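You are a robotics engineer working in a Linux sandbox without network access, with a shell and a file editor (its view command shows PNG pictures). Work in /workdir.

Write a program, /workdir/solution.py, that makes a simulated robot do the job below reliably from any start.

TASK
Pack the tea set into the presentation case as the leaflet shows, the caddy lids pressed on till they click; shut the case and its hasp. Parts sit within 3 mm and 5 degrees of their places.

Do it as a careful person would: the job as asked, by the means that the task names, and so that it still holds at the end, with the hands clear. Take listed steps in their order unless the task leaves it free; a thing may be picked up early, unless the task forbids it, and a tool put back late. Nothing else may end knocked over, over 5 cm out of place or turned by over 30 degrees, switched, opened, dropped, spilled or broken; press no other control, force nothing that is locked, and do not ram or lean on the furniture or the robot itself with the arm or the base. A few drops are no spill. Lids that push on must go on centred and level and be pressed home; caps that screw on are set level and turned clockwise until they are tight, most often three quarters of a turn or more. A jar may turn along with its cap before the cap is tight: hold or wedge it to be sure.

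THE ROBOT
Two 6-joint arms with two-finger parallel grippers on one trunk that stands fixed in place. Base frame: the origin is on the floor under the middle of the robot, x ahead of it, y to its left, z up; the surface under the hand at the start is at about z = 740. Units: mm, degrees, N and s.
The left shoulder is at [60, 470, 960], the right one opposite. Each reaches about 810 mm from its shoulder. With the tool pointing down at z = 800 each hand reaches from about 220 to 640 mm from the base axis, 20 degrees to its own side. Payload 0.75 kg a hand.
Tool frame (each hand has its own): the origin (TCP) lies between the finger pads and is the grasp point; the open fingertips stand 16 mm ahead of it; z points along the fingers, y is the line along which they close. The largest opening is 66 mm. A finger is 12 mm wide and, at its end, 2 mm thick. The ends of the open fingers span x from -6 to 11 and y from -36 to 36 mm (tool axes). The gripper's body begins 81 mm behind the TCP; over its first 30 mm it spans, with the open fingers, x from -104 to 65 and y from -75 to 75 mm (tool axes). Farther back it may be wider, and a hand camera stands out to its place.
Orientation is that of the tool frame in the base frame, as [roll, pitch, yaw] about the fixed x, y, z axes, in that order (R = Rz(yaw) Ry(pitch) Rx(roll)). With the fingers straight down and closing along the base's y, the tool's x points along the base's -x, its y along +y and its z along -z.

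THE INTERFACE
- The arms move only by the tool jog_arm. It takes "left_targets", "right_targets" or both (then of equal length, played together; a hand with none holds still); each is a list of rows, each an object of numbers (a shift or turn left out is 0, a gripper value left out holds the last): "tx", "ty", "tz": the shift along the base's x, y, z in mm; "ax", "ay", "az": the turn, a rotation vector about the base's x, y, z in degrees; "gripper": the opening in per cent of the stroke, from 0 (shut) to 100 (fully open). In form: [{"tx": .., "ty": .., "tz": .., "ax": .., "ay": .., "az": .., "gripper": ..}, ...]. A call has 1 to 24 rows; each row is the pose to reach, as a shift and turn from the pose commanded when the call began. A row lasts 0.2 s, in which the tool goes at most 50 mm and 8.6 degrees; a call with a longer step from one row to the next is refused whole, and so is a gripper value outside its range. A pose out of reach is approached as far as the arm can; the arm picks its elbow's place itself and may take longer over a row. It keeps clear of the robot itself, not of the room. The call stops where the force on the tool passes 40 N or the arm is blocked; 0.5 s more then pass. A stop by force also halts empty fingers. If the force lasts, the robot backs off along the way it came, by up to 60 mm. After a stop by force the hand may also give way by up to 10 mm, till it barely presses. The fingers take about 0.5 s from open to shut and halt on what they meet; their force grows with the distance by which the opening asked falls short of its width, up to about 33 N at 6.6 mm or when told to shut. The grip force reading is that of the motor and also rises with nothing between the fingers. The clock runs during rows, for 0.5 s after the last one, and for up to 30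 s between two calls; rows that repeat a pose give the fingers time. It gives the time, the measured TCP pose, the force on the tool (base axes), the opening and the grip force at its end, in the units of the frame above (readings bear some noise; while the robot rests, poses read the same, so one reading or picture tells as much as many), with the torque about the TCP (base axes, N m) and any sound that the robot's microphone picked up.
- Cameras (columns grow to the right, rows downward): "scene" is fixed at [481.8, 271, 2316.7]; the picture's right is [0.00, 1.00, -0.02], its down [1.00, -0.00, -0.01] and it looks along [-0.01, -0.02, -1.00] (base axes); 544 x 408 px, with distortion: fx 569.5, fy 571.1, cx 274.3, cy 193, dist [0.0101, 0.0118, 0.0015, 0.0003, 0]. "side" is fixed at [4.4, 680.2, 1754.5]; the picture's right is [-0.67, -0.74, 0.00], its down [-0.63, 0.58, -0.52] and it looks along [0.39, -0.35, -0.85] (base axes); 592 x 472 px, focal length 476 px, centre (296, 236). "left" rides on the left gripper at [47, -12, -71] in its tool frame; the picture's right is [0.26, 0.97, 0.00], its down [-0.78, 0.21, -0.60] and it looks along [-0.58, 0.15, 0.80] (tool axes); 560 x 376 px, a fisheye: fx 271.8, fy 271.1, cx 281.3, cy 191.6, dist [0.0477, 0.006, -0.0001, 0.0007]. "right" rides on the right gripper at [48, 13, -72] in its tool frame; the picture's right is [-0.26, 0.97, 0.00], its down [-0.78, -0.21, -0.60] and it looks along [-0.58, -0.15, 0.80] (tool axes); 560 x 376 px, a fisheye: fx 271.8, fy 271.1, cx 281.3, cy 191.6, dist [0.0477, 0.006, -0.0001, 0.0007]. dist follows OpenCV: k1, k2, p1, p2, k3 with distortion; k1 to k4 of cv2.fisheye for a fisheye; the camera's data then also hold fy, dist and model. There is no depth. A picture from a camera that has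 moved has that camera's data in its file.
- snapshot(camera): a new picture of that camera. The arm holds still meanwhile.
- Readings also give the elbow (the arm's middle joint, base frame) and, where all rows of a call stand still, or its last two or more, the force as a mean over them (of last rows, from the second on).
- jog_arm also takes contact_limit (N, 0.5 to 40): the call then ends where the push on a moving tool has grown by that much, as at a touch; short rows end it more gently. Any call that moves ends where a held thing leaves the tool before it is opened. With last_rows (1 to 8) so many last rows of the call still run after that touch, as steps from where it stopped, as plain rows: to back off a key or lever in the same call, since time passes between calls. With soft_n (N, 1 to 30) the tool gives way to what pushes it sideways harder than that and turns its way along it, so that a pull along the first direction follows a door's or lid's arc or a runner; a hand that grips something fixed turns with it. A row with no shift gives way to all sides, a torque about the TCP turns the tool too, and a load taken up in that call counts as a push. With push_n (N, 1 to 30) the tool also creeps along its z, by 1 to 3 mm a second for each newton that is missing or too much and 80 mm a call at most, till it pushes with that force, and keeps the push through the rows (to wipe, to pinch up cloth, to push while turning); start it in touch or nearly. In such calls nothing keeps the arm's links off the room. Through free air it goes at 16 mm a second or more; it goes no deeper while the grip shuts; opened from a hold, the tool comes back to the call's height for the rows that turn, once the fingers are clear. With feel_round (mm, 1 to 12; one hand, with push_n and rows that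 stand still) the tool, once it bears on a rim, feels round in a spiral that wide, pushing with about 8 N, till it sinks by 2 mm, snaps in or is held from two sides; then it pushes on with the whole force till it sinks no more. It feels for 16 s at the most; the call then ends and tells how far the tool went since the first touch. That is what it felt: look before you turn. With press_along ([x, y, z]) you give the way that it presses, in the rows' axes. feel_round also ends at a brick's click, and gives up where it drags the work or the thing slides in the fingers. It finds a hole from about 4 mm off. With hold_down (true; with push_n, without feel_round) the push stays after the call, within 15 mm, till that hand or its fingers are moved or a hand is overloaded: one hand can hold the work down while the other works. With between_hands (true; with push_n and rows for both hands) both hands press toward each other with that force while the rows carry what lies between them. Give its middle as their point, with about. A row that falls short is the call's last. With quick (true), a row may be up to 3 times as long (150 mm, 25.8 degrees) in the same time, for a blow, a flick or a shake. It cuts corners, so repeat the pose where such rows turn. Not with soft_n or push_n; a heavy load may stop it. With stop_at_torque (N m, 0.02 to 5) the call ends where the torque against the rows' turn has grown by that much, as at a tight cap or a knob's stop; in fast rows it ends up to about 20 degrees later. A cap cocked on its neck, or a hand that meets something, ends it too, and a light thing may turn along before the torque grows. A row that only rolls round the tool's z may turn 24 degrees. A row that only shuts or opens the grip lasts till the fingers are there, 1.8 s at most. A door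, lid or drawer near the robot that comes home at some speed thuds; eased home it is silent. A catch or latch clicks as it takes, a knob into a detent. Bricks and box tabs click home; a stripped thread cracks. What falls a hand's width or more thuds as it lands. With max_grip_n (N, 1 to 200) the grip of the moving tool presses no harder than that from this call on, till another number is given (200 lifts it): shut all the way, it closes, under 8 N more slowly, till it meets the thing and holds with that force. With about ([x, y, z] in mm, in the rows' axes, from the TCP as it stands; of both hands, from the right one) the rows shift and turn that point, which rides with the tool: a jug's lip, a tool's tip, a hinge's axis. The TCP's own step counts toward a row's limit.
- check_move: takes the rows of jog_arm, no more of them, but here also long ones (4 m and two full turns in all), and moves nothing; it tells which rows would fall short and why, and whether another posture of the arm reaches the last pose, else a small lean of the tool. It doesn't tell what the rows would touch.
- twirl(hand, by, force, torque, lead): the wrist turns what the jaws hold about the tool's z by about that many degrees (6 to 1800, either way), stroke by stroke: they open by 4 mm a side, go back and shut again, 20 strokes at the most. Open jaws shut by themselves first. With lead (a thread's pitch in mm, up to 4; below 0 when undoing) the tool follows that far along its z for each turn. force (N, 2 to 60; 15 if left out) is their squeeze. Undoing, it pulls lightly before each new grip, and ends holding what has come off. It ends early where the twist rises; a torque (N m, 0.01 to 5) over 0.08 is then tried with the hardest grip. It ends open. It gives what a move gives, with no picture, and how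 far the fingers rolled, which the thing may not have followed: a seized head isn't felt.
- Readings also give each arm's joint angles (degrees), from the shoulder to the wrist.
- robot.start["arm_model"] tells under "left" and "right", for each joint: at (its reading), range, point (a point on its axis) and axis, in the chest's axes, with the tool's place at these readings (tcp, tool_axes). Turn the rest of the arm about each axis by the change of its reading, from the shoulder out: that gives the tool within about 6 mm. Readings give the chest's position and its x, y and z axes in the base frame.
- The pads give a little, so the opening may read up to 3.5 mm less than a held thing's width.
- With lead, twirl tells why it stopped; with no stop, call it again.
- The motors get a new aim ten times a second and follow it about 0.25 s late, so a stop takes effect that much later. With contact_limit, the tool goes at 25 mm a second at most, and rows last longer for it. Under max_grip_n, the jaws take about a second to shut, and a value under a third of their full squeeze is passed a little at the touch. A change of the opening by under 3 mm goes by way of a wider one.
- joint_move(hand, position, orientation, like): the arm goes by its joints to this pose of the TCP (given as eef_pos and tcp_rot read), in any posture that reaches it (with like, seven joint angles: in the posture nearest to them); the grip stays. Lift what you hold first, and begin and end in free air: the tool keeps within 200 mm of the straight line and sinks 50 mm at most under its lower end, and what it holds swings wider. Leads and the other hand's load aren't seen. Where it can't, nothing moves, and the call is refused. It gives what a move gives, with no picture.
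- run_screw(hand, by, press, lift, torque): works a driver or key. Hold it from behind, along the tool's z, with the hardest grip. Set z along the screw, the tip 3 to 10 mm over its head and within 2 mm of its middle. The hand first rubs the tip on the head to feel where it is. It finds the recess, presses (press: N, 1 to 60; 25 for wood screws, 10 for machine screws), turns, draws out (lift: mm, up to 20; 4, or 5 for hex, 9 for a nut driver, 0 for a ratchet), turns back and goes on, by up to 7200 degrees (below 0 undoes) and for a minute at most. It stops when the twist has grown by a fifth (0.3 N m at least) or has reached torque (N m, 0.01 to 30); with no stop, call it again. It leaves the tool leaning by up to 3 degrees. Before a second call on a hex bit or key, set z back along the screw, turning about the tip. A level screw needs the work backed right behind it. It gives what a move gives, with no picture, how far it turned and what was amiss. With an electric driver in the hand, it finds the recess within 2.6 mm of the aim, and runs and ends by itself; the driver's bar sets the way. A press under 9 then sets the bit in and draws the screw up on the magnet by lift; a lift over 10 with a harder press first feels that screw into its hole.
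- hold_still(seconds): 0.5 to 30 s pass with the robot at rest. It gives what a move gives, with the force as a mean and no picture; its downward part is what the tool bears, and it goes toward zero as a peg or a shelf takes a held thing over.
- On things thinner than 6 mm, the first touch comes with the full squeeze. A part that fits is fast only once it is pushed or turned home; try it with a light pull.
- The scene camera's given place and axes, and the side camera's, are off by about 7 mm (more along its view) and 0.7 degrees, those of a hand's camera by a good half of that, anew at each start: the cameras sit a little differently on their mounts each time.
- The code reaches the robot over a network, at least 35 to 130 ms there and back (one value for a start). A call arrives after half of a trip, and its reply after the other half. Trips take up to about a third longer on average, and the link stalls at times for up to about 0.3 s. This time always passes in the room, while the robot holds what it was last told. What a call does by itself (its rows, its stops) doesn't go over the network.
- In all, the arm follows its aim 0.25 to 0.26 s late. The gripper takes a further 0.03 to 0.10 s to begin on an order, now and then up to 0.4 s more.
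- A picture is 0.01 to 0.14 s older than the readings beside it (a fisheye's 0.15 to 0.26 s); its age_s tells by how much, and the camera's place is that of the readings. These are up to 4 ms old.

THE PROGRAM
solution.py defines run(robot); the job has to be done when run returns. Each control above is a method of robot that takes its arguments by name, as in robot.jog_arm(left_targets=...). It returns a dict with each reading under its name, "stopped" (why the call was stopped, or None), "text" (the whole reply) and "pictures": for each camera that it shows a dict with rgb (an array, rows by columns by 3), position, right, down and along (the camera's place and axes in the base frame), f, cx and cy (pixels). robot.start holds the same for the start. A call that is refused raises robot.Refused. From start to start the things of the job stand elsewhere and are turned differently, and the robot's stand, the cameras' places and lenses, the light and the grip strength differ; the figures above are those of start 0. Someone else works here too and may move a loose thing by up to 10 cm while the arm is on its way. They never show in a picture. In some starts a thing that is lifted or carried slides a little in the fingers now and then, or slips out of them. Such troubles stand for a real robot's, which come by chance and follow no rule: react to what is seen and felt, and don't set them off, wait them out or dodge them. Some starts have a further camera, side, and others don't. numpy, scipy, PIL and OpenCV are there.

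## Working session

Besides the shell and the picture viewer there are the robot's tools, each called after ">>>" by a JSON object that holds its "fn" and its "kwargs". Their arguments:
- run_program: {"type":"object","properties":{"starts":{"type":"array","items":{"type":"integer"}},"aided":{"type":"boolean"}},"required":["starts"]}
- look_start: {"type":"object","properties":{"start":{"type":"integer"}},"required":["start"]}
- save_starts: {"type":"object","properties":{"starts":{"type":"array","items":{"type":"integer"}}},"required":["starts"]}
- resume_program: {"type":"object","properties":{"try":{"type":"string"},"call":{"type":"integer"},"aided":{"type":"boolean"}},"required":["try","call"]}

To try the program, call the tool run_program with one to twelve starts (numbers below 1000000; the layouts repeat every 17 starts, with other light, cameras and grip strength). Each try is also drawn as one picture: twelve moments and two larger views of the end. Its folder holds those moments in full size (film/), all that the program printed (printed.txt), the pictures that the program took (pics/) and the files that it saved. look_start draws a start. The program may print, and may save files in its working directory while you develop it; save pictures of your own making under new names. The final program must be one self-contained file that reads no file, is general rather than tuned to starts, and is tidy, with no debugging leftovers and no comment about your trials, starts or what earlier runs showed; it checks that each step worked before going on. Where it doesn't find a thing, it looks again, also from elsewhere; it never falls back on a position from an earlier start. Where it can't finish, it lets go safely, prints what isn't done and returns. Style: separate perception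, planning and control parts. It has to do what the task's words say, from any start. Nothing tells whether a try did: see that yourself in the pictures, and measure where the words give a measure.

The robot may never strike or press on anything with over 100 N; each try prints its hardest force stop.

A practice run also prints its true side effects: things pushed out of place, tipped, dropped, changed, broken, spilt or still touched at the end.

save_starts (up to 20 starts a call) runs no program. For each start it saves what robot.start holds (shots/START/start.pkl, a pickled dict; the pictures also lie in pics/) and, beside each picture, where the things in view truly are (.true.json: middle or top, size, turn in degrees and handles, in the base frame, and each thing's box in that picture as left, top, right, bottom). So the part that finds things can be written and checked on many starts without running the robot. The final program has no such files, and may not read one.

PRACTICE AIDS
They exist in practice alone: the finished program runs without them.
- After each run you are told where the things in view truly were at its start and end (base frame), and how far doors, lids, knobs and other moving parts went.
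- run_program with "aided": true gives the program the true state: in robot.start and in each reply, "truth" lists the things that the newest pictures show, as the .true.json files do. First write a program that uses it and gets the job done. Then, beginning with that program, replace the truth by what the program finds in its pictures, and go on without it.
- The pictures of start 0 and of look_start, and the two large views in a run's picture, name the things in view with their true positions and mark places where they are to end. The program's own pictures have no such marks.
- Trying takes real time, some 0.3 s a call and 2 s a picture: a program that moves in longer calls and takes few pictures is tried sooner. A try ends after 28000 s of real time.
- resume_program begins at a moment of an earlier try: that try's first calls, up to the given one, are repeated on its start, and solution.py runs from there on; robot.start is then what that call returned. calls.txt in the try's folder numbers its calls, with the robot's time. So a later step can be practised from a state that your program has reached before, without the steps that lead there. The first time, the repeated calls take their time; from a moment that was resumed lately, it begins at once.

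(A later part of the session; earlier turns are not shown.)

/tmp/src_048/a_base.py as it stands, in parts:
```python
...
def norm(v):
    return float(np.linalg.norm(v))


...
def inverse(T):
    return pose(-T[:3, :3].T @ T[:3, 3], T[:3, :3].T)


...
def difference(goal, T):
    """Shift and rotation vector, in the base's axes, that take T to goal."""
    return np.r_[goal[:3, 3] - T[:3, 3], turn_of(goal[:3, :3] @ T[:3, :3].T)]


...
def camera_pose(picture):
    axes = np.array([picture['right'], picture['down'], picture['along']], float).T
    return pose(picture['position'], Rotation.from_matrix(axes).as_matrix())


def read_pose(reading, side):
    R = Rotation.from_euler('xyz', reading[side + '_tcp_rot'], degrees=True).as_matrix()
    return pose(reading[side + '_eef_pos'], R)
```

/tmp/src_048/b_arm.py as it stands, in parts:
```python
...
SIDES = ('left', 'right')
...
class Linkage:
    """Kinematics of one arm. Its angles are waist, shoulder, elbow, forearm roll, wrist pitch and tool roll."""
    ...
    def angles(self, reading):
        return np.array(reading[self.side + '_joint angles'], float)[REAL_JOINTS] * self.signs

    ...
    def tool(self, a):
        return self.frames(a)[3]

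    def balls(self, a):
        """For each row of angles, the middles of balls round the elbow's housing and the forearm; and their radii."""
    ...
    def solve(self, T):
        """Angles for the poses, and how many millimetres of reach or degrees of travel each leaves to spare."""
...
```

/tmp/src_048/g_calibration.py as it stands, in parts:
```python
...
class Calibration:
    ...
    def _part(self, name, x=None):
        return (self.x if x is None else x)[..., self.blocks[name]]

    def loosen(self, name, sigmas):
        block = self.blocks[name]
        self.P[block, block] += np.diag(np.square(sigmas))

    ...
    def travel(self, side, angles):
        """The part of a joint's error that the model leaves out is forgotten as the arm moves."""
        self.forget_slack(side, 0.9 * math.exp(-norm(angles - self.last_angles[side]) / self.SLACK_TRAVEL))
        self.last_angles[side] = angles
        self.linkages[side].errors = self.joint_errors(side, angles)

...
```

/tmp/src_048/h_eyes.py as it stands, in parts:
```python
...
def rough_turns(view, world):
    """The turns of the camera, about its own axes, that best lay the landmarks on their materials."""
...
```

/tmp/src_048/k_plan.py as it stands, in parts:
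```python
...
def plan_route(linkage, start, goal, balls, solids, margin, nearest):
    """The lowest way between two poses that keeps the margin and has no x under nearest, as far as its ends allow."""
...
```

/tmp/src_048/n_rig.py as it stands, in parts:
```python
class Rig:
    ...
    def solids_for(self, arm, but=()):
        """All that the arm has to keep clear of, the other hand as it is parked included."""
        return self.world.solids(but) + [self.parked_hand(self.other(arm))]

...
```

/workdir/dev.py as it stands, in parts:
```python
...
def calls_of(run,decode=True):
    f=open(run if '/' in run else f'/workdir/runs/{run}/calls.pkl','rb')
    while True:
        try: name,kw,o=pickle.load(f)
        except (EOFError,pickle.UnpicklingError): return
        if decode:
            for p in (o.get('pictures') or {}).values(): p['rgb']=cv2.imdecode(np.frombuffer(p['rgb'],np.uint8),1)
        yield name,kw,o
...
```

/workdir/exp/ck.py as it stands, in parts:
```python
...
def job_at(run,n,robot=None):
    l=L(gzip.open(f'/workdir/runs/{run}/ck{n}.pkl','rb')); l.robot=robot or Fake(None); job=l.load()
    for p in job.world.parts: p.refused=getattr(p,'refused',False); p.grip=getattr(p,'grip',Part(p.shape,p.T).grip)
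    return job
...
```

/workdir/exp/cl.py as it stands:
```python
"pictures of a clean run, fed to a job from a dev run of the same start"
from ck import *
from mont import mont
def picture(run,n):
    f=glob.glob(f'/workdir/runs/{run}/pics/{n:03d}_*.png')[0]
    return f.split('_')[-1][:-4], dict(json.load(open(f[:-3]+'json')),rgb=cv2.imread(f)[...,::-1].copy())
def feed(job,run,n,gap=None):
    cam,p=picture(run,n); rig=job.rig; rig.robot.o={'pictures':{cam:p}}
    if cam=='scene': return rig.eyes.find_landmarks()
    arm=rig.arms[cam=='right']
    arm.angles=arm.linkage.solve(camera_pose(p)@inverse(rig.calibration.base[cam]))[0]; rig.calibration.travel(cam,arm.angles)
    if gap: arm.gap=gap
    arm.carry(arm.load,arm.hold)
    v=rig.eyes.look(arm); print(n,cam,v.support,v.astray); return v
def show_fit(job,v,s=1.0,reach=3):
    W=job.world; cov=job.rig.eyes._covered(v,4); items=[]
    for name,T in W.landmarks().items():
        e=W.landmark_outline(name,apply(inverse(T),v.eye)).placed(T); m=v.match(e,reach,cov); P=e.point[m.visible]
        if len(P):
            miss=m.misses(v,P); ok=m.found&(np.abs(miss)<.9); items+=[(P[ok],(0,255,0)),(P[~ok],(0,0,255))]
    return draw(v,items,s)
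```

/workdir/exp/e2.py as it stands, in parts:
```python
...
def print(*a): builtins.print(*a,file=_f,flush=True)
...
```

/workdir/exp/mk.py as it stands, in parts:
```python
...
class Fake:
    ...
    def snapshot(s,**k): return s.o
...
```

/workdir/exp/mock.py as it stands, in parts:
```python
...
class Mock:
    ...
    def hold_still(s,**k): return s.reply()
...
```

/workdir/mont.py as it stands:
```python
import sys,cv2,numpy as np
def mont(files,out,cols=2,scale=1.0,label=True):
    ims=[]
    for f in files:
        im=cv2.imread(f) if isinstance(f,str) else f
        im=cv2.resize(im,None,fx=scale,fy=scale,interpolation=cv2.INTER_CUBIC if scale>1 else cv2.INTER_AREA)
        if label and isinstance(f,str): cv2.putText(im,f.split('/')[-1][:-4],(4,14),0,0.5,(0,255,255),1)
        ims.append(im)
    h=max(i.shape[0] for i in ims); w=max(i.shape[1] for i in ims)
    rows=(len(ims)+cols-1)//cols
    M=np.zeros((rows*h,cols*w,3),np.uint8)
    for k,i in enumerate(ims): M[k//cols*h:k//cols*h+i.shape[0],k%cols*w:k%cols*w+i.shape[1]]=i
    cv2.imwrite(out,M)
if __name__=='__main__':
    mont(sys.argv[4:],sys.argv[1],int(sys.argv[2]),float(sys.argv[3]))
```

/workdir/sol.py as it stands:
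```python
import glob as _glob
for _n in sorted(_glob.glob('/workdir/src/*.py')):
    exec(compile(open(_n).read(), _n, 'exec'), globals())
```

```bash
cd /workdir; cat > /tmp/t.py <<'E'
from cl import *
R='048_start108'; ims=[]
for n in (250,252,259,279,290,303):
    job=job_at('049_start108',221); W=job.world; arm=job.rig.arms[0]
    feed(job,R,306)
    v=feed(job,R,n,40); ims.append(show_fit(job,v,1.0))
    print(rough_turns(v,W))
mont(ims,'v/a.png',3,1)
E
./py /tmp/t.py; cat src/h_eyes.py; sed -n 60,168p src/a_base.py
```

```text
250 left {'case': (np.float64(53.184233439901966), np.int64(65)), 'right board': (np.float64(15.800252919544045), np.int64(20))} []
<generator object rough_turns at 0x7ff569b26dd0>
252 left {'case': (np.float64(49.01374774063416), np.int64(61)), 'right board': (np.float64(16.94061782310852), np.int64(18))} []
<generator object rough_turns at 0x7ff569b26dd0>
259 left {'case': (np.float64(48.61515086899262), np.int64(62)), 'right board': (np.float64(17.77943843249187), np.int64(19))} []
<generator object rough_turns at 0x7ff569b26dd0>
279 left {'case': (np.float64(66.1300753790972), np.int64(74)), 'right board': (np.float64(16.88037481377942), np.int64(17))} []
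<generator object rough_turns at 0x7ff569b26dd0>
290 left {'case': (np.float64(78.89724415830152), np.int64(84)), 'right board': (np.float64(21.81677559761492), np.int64(22))} []
<generator object rough_turns at 0x7ff569b26dd0>
303 left {'case': (np.float64(19.598157445539997), np.int64(69)), 'right board': (np.float64(0.0), np.int64(26))} ['case', 'right board']
<generator object rough_turns at 0x7ff569b26dd0>

# ======================================================================
# Perception: taking pictures, and keeping the calibration up to date with each
# ======================================================================

def cube_grid(reach, step):
    axis = np.arange(-reach, reach + 1e-6, step)
    return np.stack(np.meshgrid(axis, axis, axis), -1).reshape(-1, 3)


def paint(mask, view, polygon, steps=6):
    corners = np.concatenate([np.linspace(a, b, steps, endpoint=False)
                              for a, b in zip(polygon, np.roll(polygon, -1, 0))])
    cv2.fillPoly(mask, [np.round(np.clip(view.project(corners), -2000, 2000)).astype(np.int32)], 1)


def paint_hull(mask, view, points):
    pixels = view.project(points[apply(view.to_camera, points)[:, 2] > 5.0])
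    if len(pixels) > 2:
        cv2.fillConvexPoly(mask, cv2.convexHull(np.round(np.clip(pixels, -2000, 2000)).astype(np.int32)), 1)


def grown(mask, pixels):
    return cv2.dilate(mask, np.ones((2 * pixels + 1,) * 2, np.uint8))


def finger_mask(view, tool, gap):
    mask = np.zeros_like(view.hidden)
    for sign in (1, -1):
        paint(mask, view, apply(tool, on_finger(FINGER_SILHOUETTE, sign, gap)))
    return grown(mask, 3)


def camera_seat(view, gap):
    """Where a hand's camera sits in the tool's frame, from a view of the fingers that is placed in that frame."""
    shifts = cube_grid(18.0, 1.5)
    edges = finger_outline(gap)[::2]
    brightness = view.image @ np.float32(BRIGHTER)
    pixels, normals = view.project(edges.point + shifts[:, None]), view.trace(edges)[1]
    outer, inner = sample(brightness, pixels + 4 * normals), sample(brightness, pixels - 4 * normals)
    merit = np.mean(np.clip(np.log((outer + 10) / (inner + 10)), -0.5, 0.7) - np.clip(inner - 60, 0, 40) / 60, 1)
    fits = []
    for _ in range(8):
        shift = shifts[merit.argmax()]
        merit[np.linalg.norm(shifts - shift, axis=1) < 4] = -np.inf
        fits.append(refine(lambda eye: finger_outline(gap), [(view, view.hidden)], pose(shift),
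                           spread(5, 5, 5, 0.05, 0.05, 0.05), (6, 4, 3, 2), pose()))
    return view.eye - max(fits, key=lambda fit: fit.agreeing).T[:3, 3]


def rough_turns(view, world):
    """The turns of the camera, about its own axes, that best lay the landmarks on their materials."""
    probes = []
    for name, T in world.landmarks().items():
        edges = world.landmark_outline(name, apply(inverse(T), view.eye))
        sides = [(-10.0, BOARD, True), (10.0, TABLE, True)]
        if name == 'case':
            edges, sides = edges[edges.change[:, 2] > 0.5], [(-8.0, LINING, True), (14.0, LINING, False)]
        probes += [(p, label, there) for offset, label, there in sides
                   for p in apply(T, edges.point + offset * edges.outward)]
    points, labels, there = map(np.array, zip(*probes))
    turns = cube_grid(10.0, 2.0)
    pixels = view.lens.project(apply(view.to_camera, points) @ Rotation.from_rotvec(turns, degrees=True).as_matrix())
    seen = sample(np.where(view.hidden > 0, DARK, view.labels).astype(np.uint8), pixels, DARK, cv2.INTER_NEAREST)
    votes = np.sum(np.where((seen == labels) == there, 1.0, -1.0) * among(seen, (TABLE, BOARD, LINING, NAVY)), 1)
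    for _ in range(4):
        best = turns[votes.argmax()]
        votes[np.linalg.norm(turns - best, axis=1) < 3.0] = -np.inf
        yield best
    """The least rotation that takes direction a to direction b."""
    axis = np.cross(a, b)
    if norm(axis) < 1e-9:
        return np.eye(3) if np.dot(a, b) > 0 else turn(180 * unit(np.cross(a, a[[1, 2, 0]] + [0.1, 0, 0])))
    return turn(unit(axis) * angle_between(a, b))


def pose(p=(0.0, 0.0, 0.0), R=None):
    T = np.eye(4)
    T[:3, 3] = p
    if R is not None:
        T[:3, :3] = R
    return T


def inverse(T):
    return pose(-T[:3, :3].T @ T[:3, 3], T[:3, :3].T)


def apply(T, points):
    return np.asarray(points, float) @ T[:3, :3].T + T[:3, 3]


def shifted(T, shift):
    return pose(T[:3, 3] + shift, T[:3, :3])


def turned_about(T, point, R):
    return pose(point + R @ (T[:3, 3] - point), R @ T[:3, :3])


def difference(goal, T):
    """Shift and rotation vector, in the base's axes, that take T to goal."""
    return np.r_[goal[:3, 3] - T[:3, 3], turn_of(goal[:3, :3] @ T[:3, :3].T)]


def moved(T, step):
    return pose(T[:3, 3] + step[:3], turn(step[3:]) @ T[:3, :3])


def tool_axes(azimuth, lean=0.0, roll=0.0):
    """Tool pointing down, its fingers leaning toward the azimuth, then rolled about its own z."""
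    return turn_z(azimuth) @ turn([0.0, -lean, 0.0]) @ np.diag([-1.0, 1.0, -1.0]) @ turn_z(roll)


# ======================================================================
# Cameras
# ======================================================================

class Lens:
    """Maps between pixels and directions in a camera's own axes."""

    def __init__(self, picture):
        self.f = vec(picture['f'], picture.get('fy', picture['f']))
        self.c = vec(picture['cx'], picture['cy']) - 0.5
        self.fisheye = picture.get('model') == 'fisheye'
        self.k = np.r_[picture.get('dist', np.zeros(5)), np.zeros(5)][:5]
        self.height, self.width = picture['rgb'].shape[:2]

    def _bend(self, theta):
        t = theta * theta
        k = self.k
        return 1 + t * (k[0] + t * (k[1] + t * (k[2] + t * k[3])))

    def _distort(self, x, y):
        k1, k2, p1, p2, k3 = self.k
        r = np.minimum(x * x + y * y, 4.0)
        g = 1 + r * (k1 + r * (k2 + r * k3))
        return (x * g + 2 * p1 * x * y + p2 * (r + 2 * x * x),
                y * g + p1 * (r + 2 * y * y) + 2 * p2 * x * y)

    def project(self, P):
        x, y, z = P[..., 0], P[..., 1], P[..., 2]
        if self.fisheye:
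            r = np.hypot(x, y) + 1e-9
            theta = np.arctan2(r, z)
            s = theta * self._bend(theta) / r
            u, v = x * s, y * s
        else:
            z = np.maximum(z, 1.0)
            u, v = self._distort(x / z, y / z)
        return np.stack([u, v], -1) * self.f + self.c

    def rays(self, pixels):
        q = (np.asarray(pixels, float) - self.c) / self.f
        u, v = q[..., 0], q[..., 1]
        if self.fisheye:
            r = np.hypot(u, v) + 1e-9
            theta = r
            for _ in range(12):
                theta = r / self._bend(theta)
            s = np.sin(theta) / r
            return np.stack([u * s, v * s, np.cos(theta)], -1)
        x, y = u, v
        for _ in range(8):
            a, b = self._distort(x, y)
            x, y = x + u - a, y + v - b
        return unit(np.stack([x, y, np.ones_like(x)], -1))


def camera_pose(picture):
    axes = np.array([picture['right'], picture['down'], picture['along']], float).T
    return pose(picture['position'], Rotation.from_matrix(axes).as_matrix())


def read_pose(reading, side):
    R = Rotation.from_euler('xyz', reading[side + '_tcp_rot'], degrees=True).as_matrix()
    return pose(reading[side + '_eef_pos'], R)
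```

View /workdir/v/a.png

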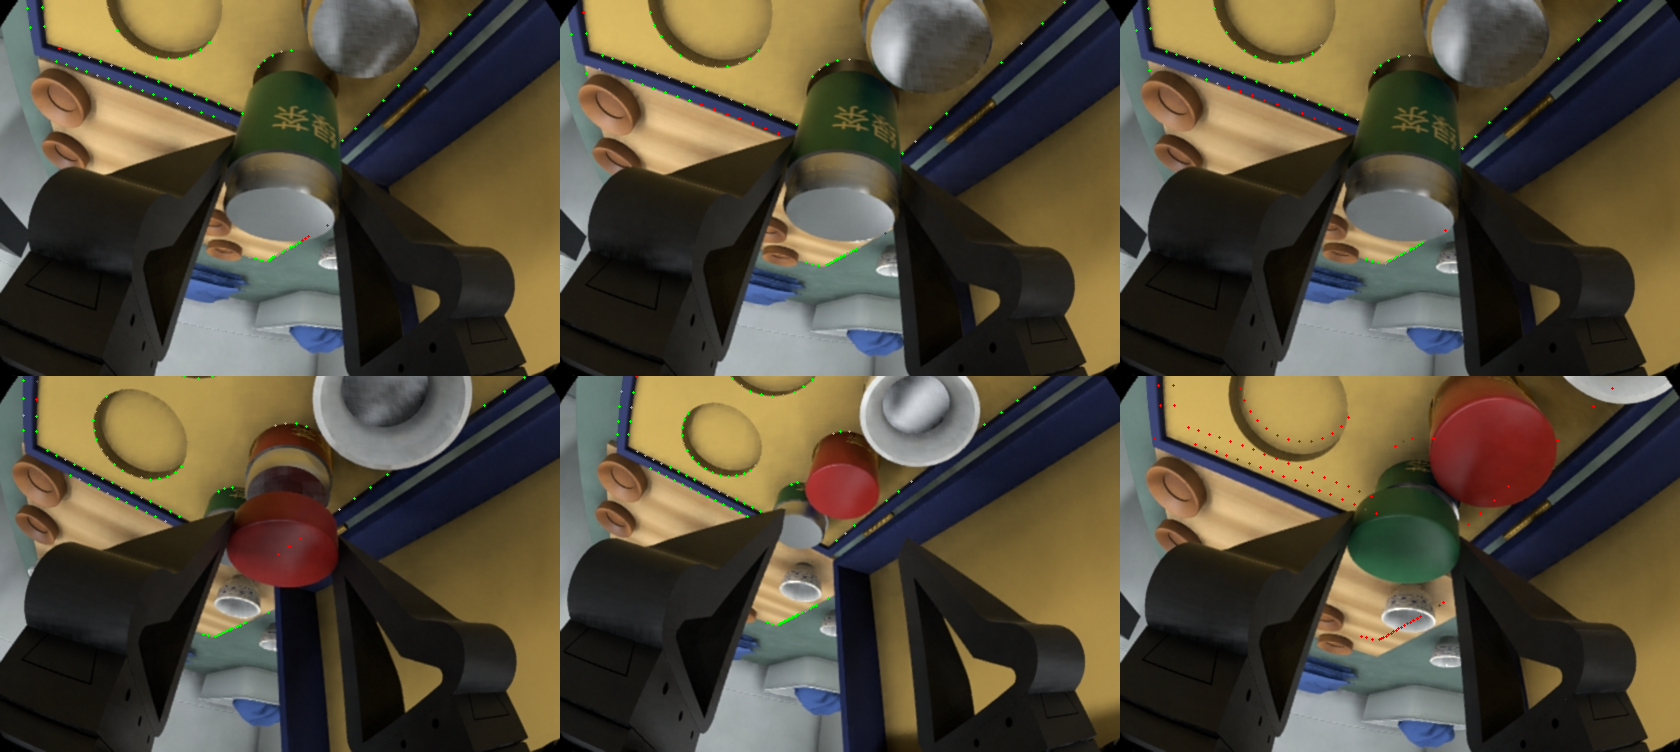

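```bash
cd /workdir; R=runs/048_start108; grep -c snapshot $R/calls.txt; ls $R/pics/*.png | grep -v 000_ | wc -l; head -3 $R/calls.txt; paste <(grep snapshot $R/calls.txt) <(ls $R/pics | grep png | grep -v 000_) | tail -32; tail -85 $R/calls.txt | awk '{printf "%s:%s:%s ", $1,$2,substr($4,1,1)}'
```

```text
88
88
1 5.2 s jog_arm
2 7.6 s jog_arm
3 7.6 s snapshot
216 371.7 s snapshot	252_left.png
223 381.4 s snapshot	259_left.png
229 390.6 s snapshot	266_left.png
232 398.1 s snapshot	269_left.png
234 399.6 s snapshot	271_left.png
241 412.1 s snapshot	279_left.png
243 413.7 s snapshot	281_left.png
252 426.1 s snapshot	290_left.png
255 433.6 s snapshot	293_left.png
257 435.0 s snapshot	296_left.png
264 449.1 s snapshot	303_left.png
267 456.0 s snapshot	306_scene.png
269 459.9 s snapshot	308_left.png
274 465.5 s snapshot	313_left.png
277 472.4 s snapshot	316_left.png
279 473.9 s snapshot	318_left.png
288 489.2 s snapshot	328_left.png
291 495.9 s snapshot	331_scene.png
293 500.1 s snapshot	333_left.png
298 505.6 s snapshot	338_left.png
301 512.6 s snapshot	341_left.png
303 514.1 s snapshot	343_left.png
309 525.1 s snapshot	350_left.png
312 531.7 s snapshot	353_scene.png
314 535.7 s snapshot	355_left.png
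319 541.0 s snapshot	360_left.png
322 547.8 s snapshot	363_left.png
324 549.2 s snapshot	365_left.png
331 562.5 s snapshot	373_left.png
334 569.2 s snapshot	376_scene.png
336 573.2 s snapshot	378_left.png
341 578.8 s snapshot	383_left.png
258:436.6:j 259:437.6:j 260:439.1:j 261:440.4:j 262:446.1:j 263:449.1:j 264:449.1:s 265:451.0:j 266:455.9:j 267:456.0:s 268:459.9:j 269:459.9:s 270:461.4:j 271:462.8:j 272:463.7:j 273:465.4:j 274:465.5:s 275:471.0:j 276:472.4:j 277:472.4:s 278:473.8:j 279:473.9:s 280:475.1:j 281:476.6:j 282:477.8:j 283:478.7:j 284:480.2:j 285:481.5:j 286:487.0:j 287:489.2:j 288:489.2:s 289:491.1:j 290:495.9:j 291:495.9:s 292:500.0:j 293:500.1:s 294:501.5:j 295:502.6:j 296:503.6:j 297:505.5:j 298:505.6:s 299:511.2:j 300:512.6:j 301:512.6:s 302:514.0:j 303:514.1:s 304:515.7:j 305:516.7:j 306:518.1:j 307:519.5:j 308:525.0:j 309:525.1:s 310:526.9:j 311:531.7:j 312:531.7:s 313:535.6:j 314:535.7:s 315:537.1:j 316:538.3:j 317:539.2:j 318:541.0:j 319:541.0:s 320:546.6:j 321:547.7:j 322:547.8:s 323:549.2:j 324:549.2:s 325:550.9:j 326:551.8:j 327:553.3:j 328:554.6:j 329:560.1:j 330:562.5:j 331:562.5:s 332:564.4:j 333:569.1:j 334:569.2:s 335:573.1:j 336:573.2:s 337:574.6:j 338:575.8:j 339:577.0:j 340:578.8:j 341:578.8:s 342:582.4:j 
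```

```bash
cd /workdir; cat > exp/mv.py <<'E'
from mk import *
rows=[]
for f in sorted(glob.glob('runs/04[359]_*/calls.pkl')):
    run=f.split('/')[1]; it=(c for c in calls_of(run,False) if c[0]!='note'); st=next(it)[2]
    if st['time_s']>0: continue
    L={s:Linkage(st,s) for s in SIDES}; base={s:inverse(read_pose(st,s))@camera_pose(st['pictures'][s]) for s in SIDES}
    last=st; prev=st; lk=None
    for i,(n,k,o) in enumerate(it,1):
        if n=='jog_arm':
            side='right' if 'right_targets' in k else 'left'; nr=len(k[side+'_targets']); dt=o['time_s']-prev['time_s']
            last=o; lk=(nr,dt)
        elif k['camera'] in SIDES:
            s=k['camera']; T=camera_pose(o['pictures'][s])@inverse(base[s]); d=difference(T,read_pose(last,s))
            rows.append((norm(d[:3]),norm(d[3:]),L[s].solve(T)[1],run,i,lk,sorted(o)))
        if 'time_s' in o: prev=o
a=np.array([r[:3] for r in rows]); print(len(a),np.percentile(a[:,0],[50,90,99,99.9,100]),np.percentile(a[:,1],[50,90,99,99.9,100]))
print(rows[0][-1])
for r in sorted(rows,key=lambda r:-r[0])[:10]: print(np.round(r[:3],2),r[3:6])
print('low spare')
for r in sorted(rows,key=lambda r:r[2])[:25]: print(np.round(r[:3],2),r[3:6])
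E
./py exp/mv.py
```

```text
1390 [0.68 1.64 2.77 3.41 3.42] [0.08 0.15 0.22 0.26 0.3 ]
['pictures', 'stopped', 'taken', 'text', 'truth']
[ 3.42  0.07 24.59] ('045_start86', 603, (4, 1.6000000000001364))
[ 3.42  0.05 35.61] ('045_start86', 612, (6, 1.800000000000182))
[ 3.39  0.05 24.64] ('045_start86', 601, (10, 2.599999999999909))
[ 3.17  0.08 18.38] ('045_start86', 458, (23, 5.399999999999977))
[ 2.99  0.07 45.4 ] ('045_start86', 299, (7, 2.2000000000000455))
[ 2.98  0.11 40.71] ('043_start40', 166, (14, 3.400000000000034))
[ 2.92  0.15 29.38] ('049_start104', 306, (6, 1.8000000000000682))
[ 2.91  0.03 18.1 ] ('045_start86', 460, (3, 1.3999999999999773))
[ 2.9   0.04 19.2 ] ('045_start86', 467, (7, 1.8999999999999773))
[ 2.85  0.14 42.76] ('043_start40', 198, (14, 3.400000000000034))
low spare
[ 1.46  0.03 -1.03] ('049_start105', 278, (7, 2.0))
[ 0.98  0.21 -0.78] ('045_start85', 117, (17, 4.0))
[1.04 0.12 1.27] ('045_start86', 42, (16, 3.799999999999997))
[0.7  0.03 2.64] ('049_start102', 278, (4, 1.6999999999999318))
[2.55 0.08 3.2 ] ('045_start86', 44, (20, 4.799999999999997))
[0.67 0.16 4.08] ('045_start82', 63, (17, 4.099999999999994))
[1.55 0.07 4.32] ('049_start105', 272, (4, 1.6000000000000227))
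[1.4  0.07 4.38] ('049_start105', 270, (1, 0.8000000000000114))
[0.88 0.14 4.65] ('045_start82', 42, (12, 3.200000000000003))
[0.47 0.09 4.83] ('049_start102', 276, (17, 4.0))
[0.64 0.06 5.  ] ('049_start105', 204, (7, 2.0))
[0.77 0.1  5.27] ('049_start102', 289, (6, 1.8999999999999773))
[0.76 0.04 5.37] ('045_start78', 571, (7, 2.0))
[0.56 0.07 5.63] ('045_start73', 220, (22, 5.199999999999989))
[1.17 0.12 5.67] ('045_start82', 458, (21, 4.7999999999999545))
[2.14 0.07 6.17] ('045_start86', 419, (15, 3.699999999999932))
[2.05 0.18 6.25] ('045_start82', 495, (3, 1.400000000000091))
[0.83 0.05 6.6 ] ('045_start73', 192, (2, 0.8999999999999773))
[1.49 0.07 6.95] ('045_start86', 779, (7, 2.0))
[0.75 0.12 7.02] ('045_start73', 246, (2, 1.0))
[0.38 0.11 7.19] ('049_start108', 190, (3, 1.1000000000000227))
[1.34 0.07 7.22] ('045_start82', 460, (3, 1.5))
[2.09 0.16 7.27] ('045_start82', 493, (17, 4.0))
[1.75 0.25 7.91] ('049_start104', 360, (14, 3.300000000000068))
[0.43 0.06 8.04] ('045_start82', 179, (12, 3.1999999999999886))
```

```bash
cd /workdir; cat > solution.py <<'E'
def run(robot):
    def show(o):
        print(o['time_s'], o['left_eef_pos'], o['left_tcp_rot'], o['left_joint angles'], o['left_force'], o['stopped'])
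    print(robot.start['text'][:900]); show(robot.start)
    for s in (0.5, 0.5, 2.0):
        p = robot.snapshot(camera='left')['pictures']['left']; print(p['position'], p['along'], p['age_s'])
        show(robot.hold_still(seconds=s))
    robot.snapshot(camera='left'); robot.snapshot(camera='side')
    open('/workdir/resume.txt').read()
E
```

```text
(no output)
```

>>> {"fn": "resume_program", "kwargs": {"try": "048_start108", "call": 263, "aided": true}}

```text
start 108: the program ran to its end; ended at 454 s after 8 calls; force stops 0; side effects: case green lid is still touched; picture: runs/050_start108/film.png
truly, at the start (base frame, mm): presentation case middle [566.0, 143.0, 762.0], turned 175.0 degrees; teapot middle [445.0, 588.0, 773.0], turned -163.0 degrees; infuser middle [428.0, 456.0, 764.0], turned -47.0 degrees; teapot lid middle [516.0, 371.0, 760.0], turned 2.0 degrees; pitcher middle [616.0, 381.0, 773.0], turned 14.0 degrees; tea sieve middle [351.0, 479.0, 757.0], turned -91.0 degrees; red caddy middle [447.0, 385.0, 777.0], turned 16.0 degrees; green caddy middle [617.0, 453.0, 777.0], turned -100.0 degrees; bamboo saucer middle [369.0, -102.0, 755.0], turned -6.0 degrees; flowered cup middle [487.0, -137.0, 765.0], turned 10.0 degrees; bamboo saucer middle [360.0, -188.0, 755.0], turned 152.0 degrees; flowered cup middle [374.0, -283.0, 765.0], turned -149.0 degrees; bamboo saucer middle [592.0, -314.0, 755.0], turned 75.0 degrees; flowered cup middle [603.0, -112.0, 765.0], turned 145.0 degrees; bamboo saucer middle [546.0, -230.0, 755.0], turned 107.0 degrees; flowered cup middle [722.0, -201.0, 757.0], turned 136.0 degrees
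truly, at the end (base frame, mm): presentation case middle [475.0, 132.0, 762.0], turned -88.0 degrees; teapot middle [526.0, 224.0, 774.0], turned -87.0 degrees; teapot lid middle [526.0, 222.0, 808.0], turned -115.0 degrees; pitcher middle [530.0, 121.0, 777.0], turned -118.0 degrees; tea sieve middle [530.0, 121.0, 801.0], turned 125.0 degrees; red caddy middle [533.0, 60.0, 781.0], turned -56.0 degrees; green caddy middle [532.0, 9.0, 781.0], turned -170.0 degrees; bamboo saucer middle [369.0, -102.0, 755.0], turned -6.0 degrees; flowered cup middle [487.0, -137.0, 765.0], turned 10.0 degrees; bamboo saucer middle [360.0, -188.0, 755.0], turned 152.0 degrees; flowered cup middle [374.0, -283.0, 765.0], turned -149.0 degrees; bamboo saucer middle [592.0, -314.0, 755.0], turned 75.0 degrees; flowered cup middle [603.0, -112.0, 765.0], turned 145.0 degrees; bamboo saucer middle [546.0, -230.0, 755.0], turned 107.0 degrees; flowered cup middle [722.0, -201.0, 757.0], turned 136.0 degrees; bamboo scoop middle [487.0, -365.0, 753.0], turned -62.0 degrees
time_s: 449.1
left_eef_pos: [532.0, 10.3, 851.7]
left_tcp_rot: [-176.1, 22.8, 111.0]
left_force: [-12.9, 10.9, -0.6]
left_mean force: [-9.63, 8.26, 0.55]
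left_moment: [-0.19, -0.13, 0.03]
left_finger_gap: 41.7
left_finger_force: 33.1
left_joint angles: [39.9, 64.3, 0.0, 26.0, 15.1, 72.1, -32.4]
left_elbow: [287.8, 279.1, 1040.6]
right_eef_pos: [303.0, -362.4, 957.7]
right_tcp_rot: [-177.5, 1.2, -152.7]
right_force: [-1.2, 0.6, 1.2]
right_mean force: [0.25, 0.02, -0.09]
right_moment: [0.0, -0.02, 0.02]
right_finger_gap: 66.0
right_finger_force: 0.0
right_joint angles: [25.7, -14.7, 0.0, 125.8, -2.7, 67.7, -0.6]
right_elbow: [45.5, -477.3, 1266.8]
left joints allow a turn about the tool's z of: [140.0, -200.0]
chest position: [0.1, -0.0, 960.1]
chest axes: [[1.0, 0.0, 0.0], [0.0, 1.0, 0.0], [0.0, 0.0, 1.0]]
449.1 [532.0, 10.3, 851.7] [-176.1, 22.8, 111.0] [39.9, 64.3, 0.0, 26.0, 15.1, 72.1, -32.4] [-12.9, 10.9, -0.6] None
[498.8  74.8 898.4] [ 0.393  -0.756  -0.5235] 0.209
450.2 [532.6, 9.7, 853.7] [-176.2, 23.1, 110.9] [39.9, 64.3, 0.0, 25.6, 15.1, 72.1, -32.4] [-12.2, 10.1, -0.6] None
[499.7  74.2 900.1] [ 0.3953 -0.7578 -0.519 ] 0.178
451.2 [532.6, 9.6, 853.8] [-176.3, 23.1, 110.9] [39.9, 64.3, 0.0, 25.6, 15.1, 72.1, -32.4] [-11.3, 10.2, 0.5] None
[499.7  74.2 900.2] [ 0.3952 -0.7579 -0.5189] 0.205
453.8 [532.6, 9.5, 853.8] [-176.3, 23.1, 110.9] [40.0, 64.3, 0.0, 25.5, 15.1, 72.1, -32.4] [-9.8, 7.5, 0.2] None
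```

```bash
cd /workdir; ls runs/050_start108/pics | tail -12; cat runs/048_start108/pics/303_left.json; F=$(ls runs/050_start108/pics/*.png | tail -5); ./py mont.py v/a.png 3 0.9 runs/048_start108/pics/303_left.png $F
```

```text
304_left.json
304_left.png
306_left.json
306_left.png
308_left.json
308_left.png
310_left.json
310_left.png
311_side.json
311_side.png
{"position": [498.9, 74.7, 898.3], "right": [0.825, 0.5412, -0.1622], "down": [0.406, -0.3682, 0.8364], "along": [0.393, -0.7559, -0.5235], "f": 271.8, "cx": 281.3, "cy": 191.6, "fy": 271.1, "dist": [0.0477, 0.006, -0.0001, 0.0007], "model": "fisheye", "age_s": 0.185}
```

View /workdir/v/a.png

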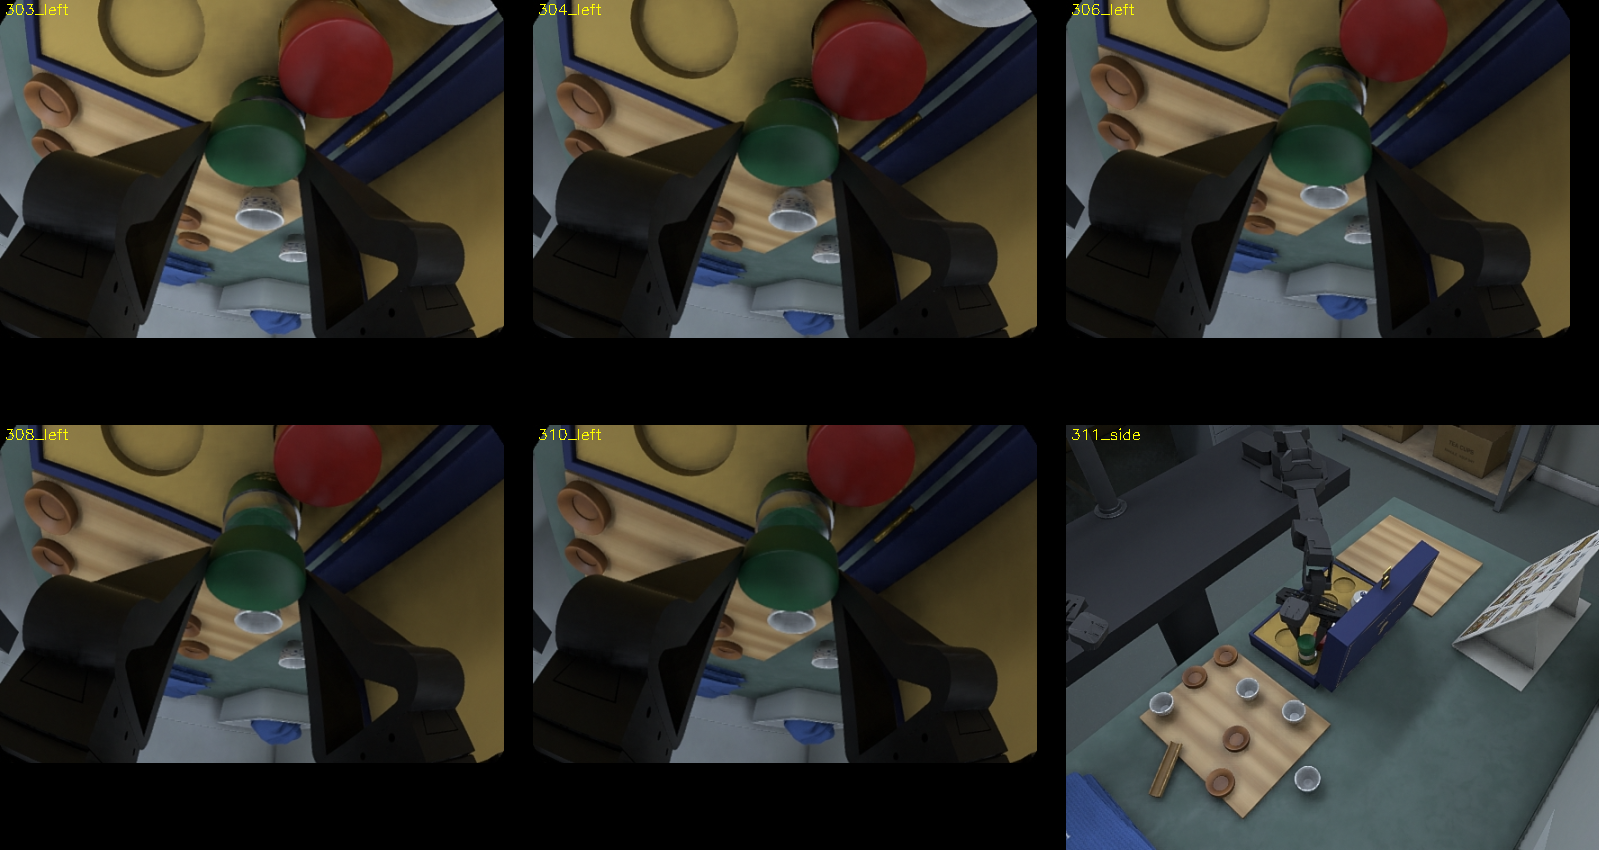

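```bash
cd /workdir; cat > exp/mv.py <<'E'
from mk import *
rows=[]
for f in sorted(glob.glob('runs/04[0-9]_*/calls.pkl')+glob.glob('runs/03[5-9]_*/calls.pkl')):
    run=f.split('/')[1]; it=(c for c in calls_of(run,False) if c[0]!='note'); st=next(it)[2]
    if st['time_s']>0: continue
    L={s:Linkage(st,s) for s in SIDES}; prev=st; pn=None
    for i,(n,k,o) in enumerate(it,1):
        if n=='jog_arm':
            s='right' if 'right_targets' in k else 'left'; nr=len(k[s+'_targets']); dt=o['time_s']-prev['time_s']
            a=L[s].angles(o); b=L[s].angles(prev)
            if pn=='jog_arm' and 'gripper' not in k[s+'_targets'][0]: rows.append((a[2],b[2],dt-.2*nr-.5,nr,a[1],run,i,'out of reach' in o['text']))
            prev=o
        pn=n
a=np.array([r[:5] for r in rows]); e=np.minimum(a[:,0],a[:,1]); print(L['left'].bend,L['left'].upper,L['left'].fore,L['left'].hand)
for lo,hi in zip([0,18,22,24,26,28,30,33,36,40,50],[18,22,24,26,28,30,33,36,40,50,180]):
    m=(e>=lo)&(e<hi); print(lo,hi,m.sum(),np.percentile(a[m,2],[50,90,100]) if m.any() else '',(a[m,2]>1).sum())
for r in rows:
    if min(r[:2])<27: print(np.round(r[:5],1),r[5:])
E
./py exp/mv.py
```

```text
11.230878784988647 305.8855504923369 300.008016559558 199.82467315124023
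0 18 2 [0.15 0.19 0.2 ] 0
18 22 5 [0.1 0.2 0.2] 0
22 24 3 [0.2 0.2 0.2] 0
24 26 7 [0.1 0.2 0.2] 0
26 28 13 [0.1  0.44 0.6 ] 0
28 30 4 [1.15 2.76 3.  ] 2
30 33 24 [0.1 0.1 3.1] 1
33 36 44 [0.1 0.1 0.3] 0
36 40 62 [0.1 0.2 1.6] 1
40 50 364 [0.1 0.2 3.8] 3
50 180 1506 [0.1 0.2 3.6] 16
[20.  19.4  0.2  3.  70.9] ('040_start70', 109, False)
[19.5 20.   0.1  3.  71.1] ('040_start70', 110, False)
[20.7 19.5  0.1  3.  70.6] ('040_start70', 111, False)
[21.7 20.7  0.2  5.  70.6] ('040_start70', 112, False)
[18.3 21.7  0.1  2.  71.7] ('040_start70', 113, False)
[12.9 18.4  0.2  7.  69.1] ('040_start70', 115, False)
[26.9 37.   0.1  7.  60.4] ('045_start78', 570, False)
[ 23.4 100.5   0.2  17.   65.3] ('045_start82', 62, False)
[47.4 25.3  0.1 13.  55.3] ('045_start82', 171, False)
[26.4 30.4  0.1  6.  70.6] ('045_start82', 497, False)
[25.4 26.4  0.1  2.  70.8] ('045_start82', 498, False)
[24.9 25.9  0.1  4.  68.8] ('045_start82', 500, False)
[72.8 24.9  0.2 24.  44.1] ('045_start82', 501, False)
[25.5 86.6  0.2 15.  64.5] ('045_start86', 418, False)
[26.2 72.7  0.1 17.  63.4] ('049_start102', 275, False)
[23.1 43.1  0.1 13.  67.3] ('049_start102', 284, False)
[24.3 23.1  0.2  5.  67.1] ('049_start102', 285, False)
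[27.5 24.3  0.1  5.  67.4] ('049_start102', 286, False)
[26.5 26.8  0.2  6.  62.1] ('049_start102', 288, False)
[26.5 51.8  0.5 24.  47.6] ('049_start105', 147, False)
[27.  26.5  0.1 24.  47.3] ('049_start105', 148, False)
[24.5 36.1  0.1  7.  59.8] ('049_start105', 203, False)
[17.8 29.5  0.1  7.  66.9] ('049_start105', 277, False)
```

```bash
cd /workdir; cat > /tmp/t.py <<'E'
from cl import *
R='048_start108'
def fit(run,n):
    job=job_at('049_start108',221); W=job.world; arm=job.rig.arms[0]; feed(job,R,306); C=job.rig.calibration
    cam,p=picture(run,n); a=arm.linkage.solve(camera_pose(p)@inverse(C.base[cam]))[0]; T0=C.tool('left',a)
    C.travel('left',a); C.travel=lambda *a:None
    C.loosen(('left','slack'),[2]*6)
    v=feed(job,run,n,40); print(difference(C.tool('left',a),T0),C._part(('left','slack'))); return job,T0
for run,n in ((R,303),(R,328),(R,350),(R,373),('050_start108',306)): job,G=fit(run,n)
rig=job.rig; arm=rig.arms[0]; C=rig.calibration; lid=[p for p in job.world.parts if p.shape is GREEN_LID][0]
for n in (296,318,343):
    cam,p=picture(R,n); a=arm.linkage.solve(camera_pose(p)@inverse(C.base[cam]))[0]; S=C.tool('left',a)
    route=plan_route(arm.linkage,S,G,arm.balls(0),rig.solids_for(arm,[lid]),20.0,-np.inf)
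    print(n,len(route)); print(np.c_[np.array(route)[-9:,:3,3],arm.linkage.solve(np.array(route))[0][-9:]])
E
./py /tmp/t.py
```

```text
303 left {'case': (np.float64(44.83313183276455), np.int64(64)), 'right board': (np.float64(21.28600225056316), np.int64(24))} []
[ 0.1 -0.   0.3 -0.   0.   0. ] [-0.  0.  0.  0. -0.  0.]
328 left {'case': (np.float64(9.842893195527004), np.int64(47)), 'right board': (np.float64(17.549171982855146), np.int64(32))} ['case']
[ 0.1 -0.   0.3 -0.   0.   0. ] [-0.  0.  0.  0. -0.  0.]
350 left {'case': (np.float64(12.510577736627756), np.int64(34)), 'right board': (np.float64(3.0422964660761176), np.int64(33))} ['right board']
[ 0.1 -0.   0.3 -0.   0.   0. ] [-0.  0.  0.  0. -0.  0.]
373 left {'case': (np.float64(26.695062933951696), np.int64(54)), 'right board': (np.float64(23.129975979912107), np.int64(31))} []
[ 0.1 -0.   0.3 -0.   0.   0. ] [-0.  0.  0.  0. -0.  0.]
306 left {'case': (np.float64(53.78772931448788), np.int64(65)), 'right board': (np.float64(20.92754273459389), np.int64(21))} []
[ 1.   0.4  0.6 -0.  -0.1  0.1] [ 0.1  0.  -0.1  0.1 -0.1  0. ]
296 25
[[ 555.7  212.6 1040.2  -24.1   33.1   46.8   -9.4   86.     9.7]
 [ 540.9  190.1 1039.8  -26.8   32.    48.8   -9.7   84.7   13.7]
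 [ 525.   168.4 1039.4  -29.4   30.9   50.8   -9.9   83.3   17.7]
 [ 508.   147.6 1038.8  -32.1   29.9   52.9  -10.2   82.    21.8]
 [ 489.8  127.9 1038.2  -34.8   28.8   54.9  -10.5   80.7   25.8]
 [ 470.7  109.2 1037.4  -37.5   27.7   57.   -10.7   79.4   29.8]
 [ 450.6   91.7 1036.6  -40.2   26.6   59.1  -11.    78.    33.9]
 [ 450.6   91.7 1036.6  -40.2   26.6   59.1  -11.    78.    33.9]
 [ 529.7   15.1  847.4  -40.9   64.4   25.7  -11.    73.5   34. ]]
318 26
[[475.8 210.5 857.8 -31.   26.4  93.5  -3.3  47.6   6. ]
 [473.7 190.5 858.  -32.5  27.6  91.5  -5.1  47.9  11.9]
 [470.7 170.5 858.3 -34.1  28.8  89.6  -7.   48.1  17.8]
 [466.9 150.6 858.7 -35.6  30.   87.6  -8.8  48.3  23.7]
 [462.3 130.8 859.2 -37.1  31.2  85.7 -10.7  48.5  29.5]
 [456.9 111.2 859.8 -38.6  32.4  83.8 -12.5  48.7  35.3]
 [450.6  91.7 860.5 -40.2  33.5  81.8 -14.3  49.   41.1]
 [450.6  91.7 860.5 -40.2  33.5  81.8 -14.3  49.   41.1]
 [529.7  15.1 847.4 -40.9  64.4  25.7 -11.   73.5  34. ]]
343 18
[[494.5 284.6 861.2 -17.2  23.7  98.6 -19.4  47.2  60.5]
 [493.5 251.4 860.9 -21.2  25.5  95.6 -18.5  47.4  57.1]
 [489.9 218.3 860.5 -25.2  27.2  92.8 -17.6  47.7  53.8]
 [483.7 185.6 859.9 -29.1  28.9  90.  -16.8  47.9  50.6]
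 [475.  153.5 859.3 -32.8  30.5  87.3 -16.   48.1  47.4]
 [463.9 122.2 858.6 -36.5  32.2  84.6 -15.2  48.4  44.3]
 [450.6  91.7 857.9 -40.2  33.8  82.  -14.4  48.6  41.2]
 [450.6  91.7 857.9 -40.2  33.8  82.  -14.4  48.6  41.2]
 [529.7  15.1 847.4 -40.9  64.4  25.7 -11.   73.5  34. ]]
```

```bash
cd /workdir; P=runs/048_start105/pics; ls $P | grep scene.png | tr '\n' ' '; echo; Q=runs/048_start101/pics; ls $Q | grep scene.png | tr '\n' ' '; A=$(ls $P/*scene.png | tail -2); B=$(ls $Q/*scene.png | tail -8 | head -4);  ./py mont.py v/a.png 3 1.1 $A $B
```

```text
000_scene.png 004_scene.png 109_scene.png 129_scene.png 479_scene.png 
000_scene.png 004_scene.png 129_scene.png 252_scene.png 423_scene.png 708_scene.png 735_scene.png 765_scene.png 807_scene.png 843_scene.png 
```

View /workdir/v/a.png

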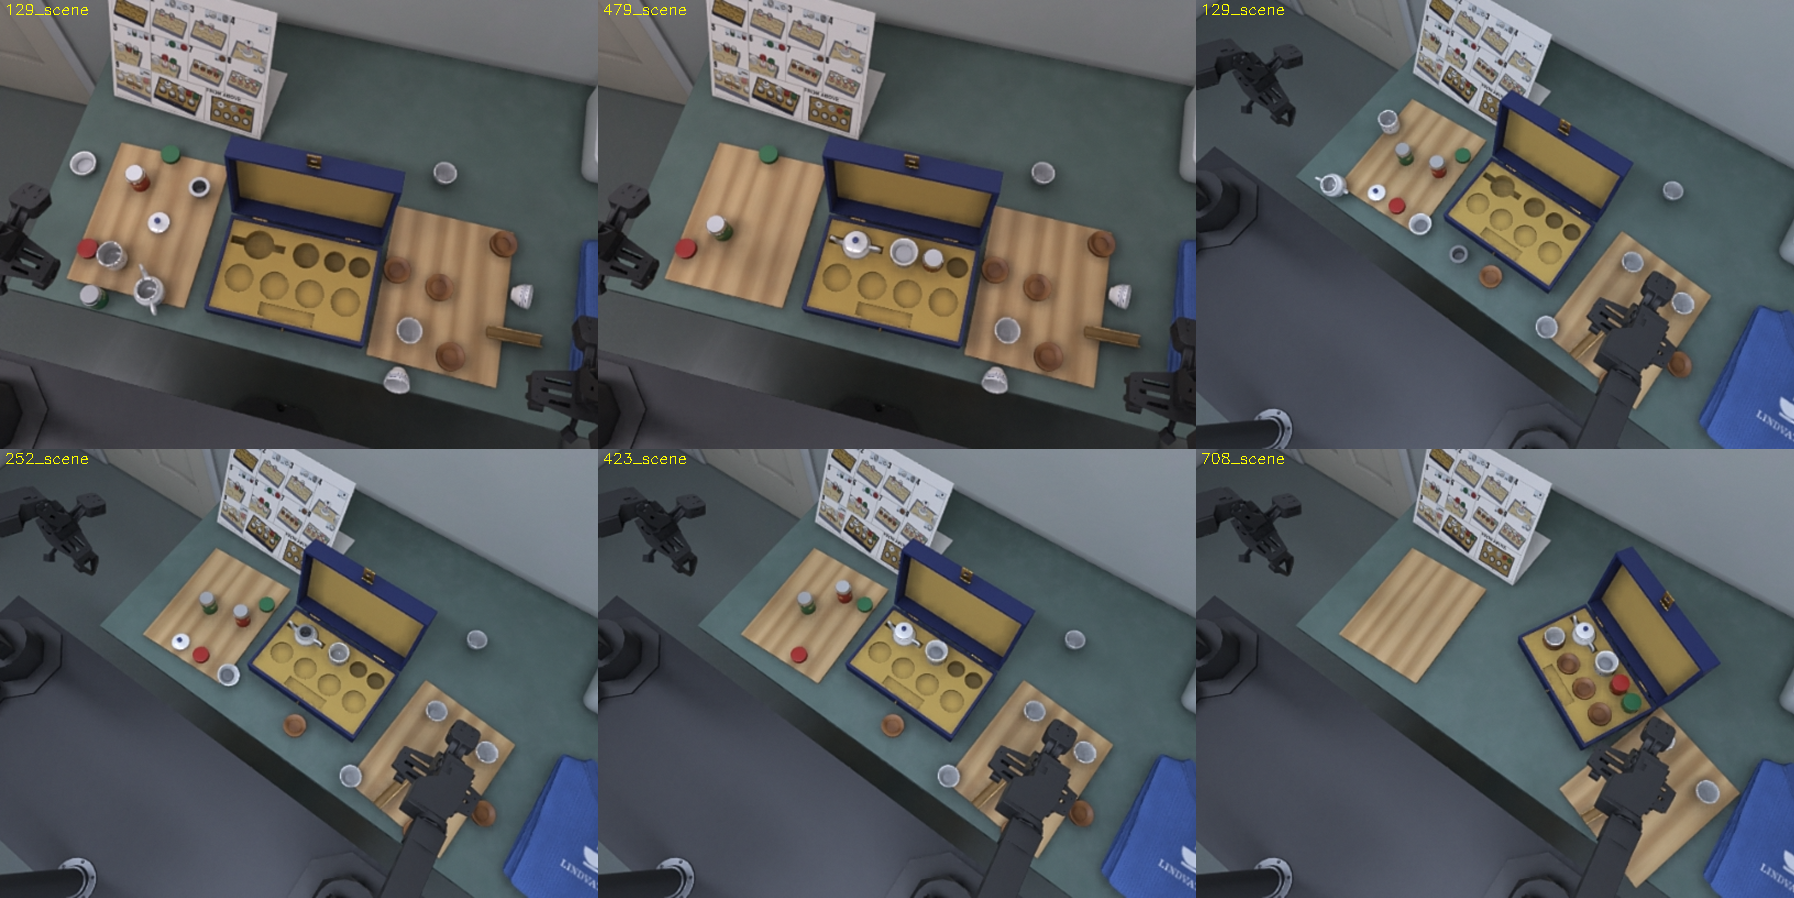

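```bash
cd /workdir; R=runs/048_start101; paste <(grep snapshot $R/calls.txt) <(ls $R/pics | grep png | grep -v 000_) | awk '$1>610 && $1<700' | tr '\n' ';'; echo; awk '$1>640 && $1<690 {printf "%s:%s:%s ", $1,$2,substr($4,1,1)}' $R/calls.txt; ./py mont.py v/a.png 4 0.75 $(ls $R/pics/*.png | awk -F/ '{n=substr($4,1,3)+0; if (n>=683 && n<=735) print}'); ls $R/film
```

```text
618 1035.5 s snapshot	668_right.png;620 1037.1 s snapshot	670_right.png;622 1038.6 s snapshot	672_right.png;628 1047.0 s snapshot	678_right.png;630 1049.8 s snapshot	680_right.png;632 1051.4 s snapshot	682_right.png;639 1063.0 s snapshot	689_right.png;641 1064.5 s snapshot	691_right.png;649 1074.7 s snapshot	699_right.png;651 1078.6 s snapshot	701_right.png;658 1088.2 s snapshot	708_scene.png;660 1104.0 s snapshot	710_right.png;662 1105.6 s snapshot	712_right.png;670 1119.7 s snapshot	720_right.png;672 1121.2 s snapshot	722_right.png;681 1132.2 s snapshot	731_right.png;684 1149.4 s snapshot	735_scene.png;686 1153.2 s snapshot	737_left.png;688 1155.0 s snapshot	739_left.png;691 1160.8 s snapshot	742_right.png;693 1162.7 s snapshot	744_right.png;695 1164.8 s snapshot	746_right.png;697 1167.5 s snapshot	748_right.png;699 1170.6 s snapshot	750_right.png;
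641:1064.5:s 642:1066.0:j 643:1067.8:j 644:1068.9:j 645:1070.1:j 646:1071.5:j 647:1072.9:j 648:1074.7:j 649:1074.7:s 650:1078.6:j 651:1078.6:s 652:1080.3:j 653:1082.3:j 654:1083.2:j 655:1084.0:j 656:1085.7:j 657:1088.1:j 658:1088.2:s 659:1104.0:j 660:1104.0:s 661:1105.5:j 662:1105.6:s 663:1106.8:j 664:1108.2:j 665:1109.1:j 666:1111.1:j 667:1112.4:j 668:1118.1:j 669:1119.6:j 670:1119.7:s 671:1121.2:j 672:1121.2:s 673:1122.5:j 674:1123.6:j 675:1124.8:j 676:1125.9:j 677:1127.1:j 678:1129.0:j 679:1130.2:j 680:1132.2:j 681:1132.2:s 682:1146.2:j 683:1149.4:j 684:1149.4:s 685:1153.2:j 686:1153.2:s 687:1154.9:j 688:1155.0:s 689:1158.4:j 00_0s.png
01_30s.png
02_108s.png
03_173s.png
04_271s.png
05_378s.png
06_562s.png
07_758s.png
08_934s.png
09_1088s.png
10_1265s.png
11_1350s.png
```

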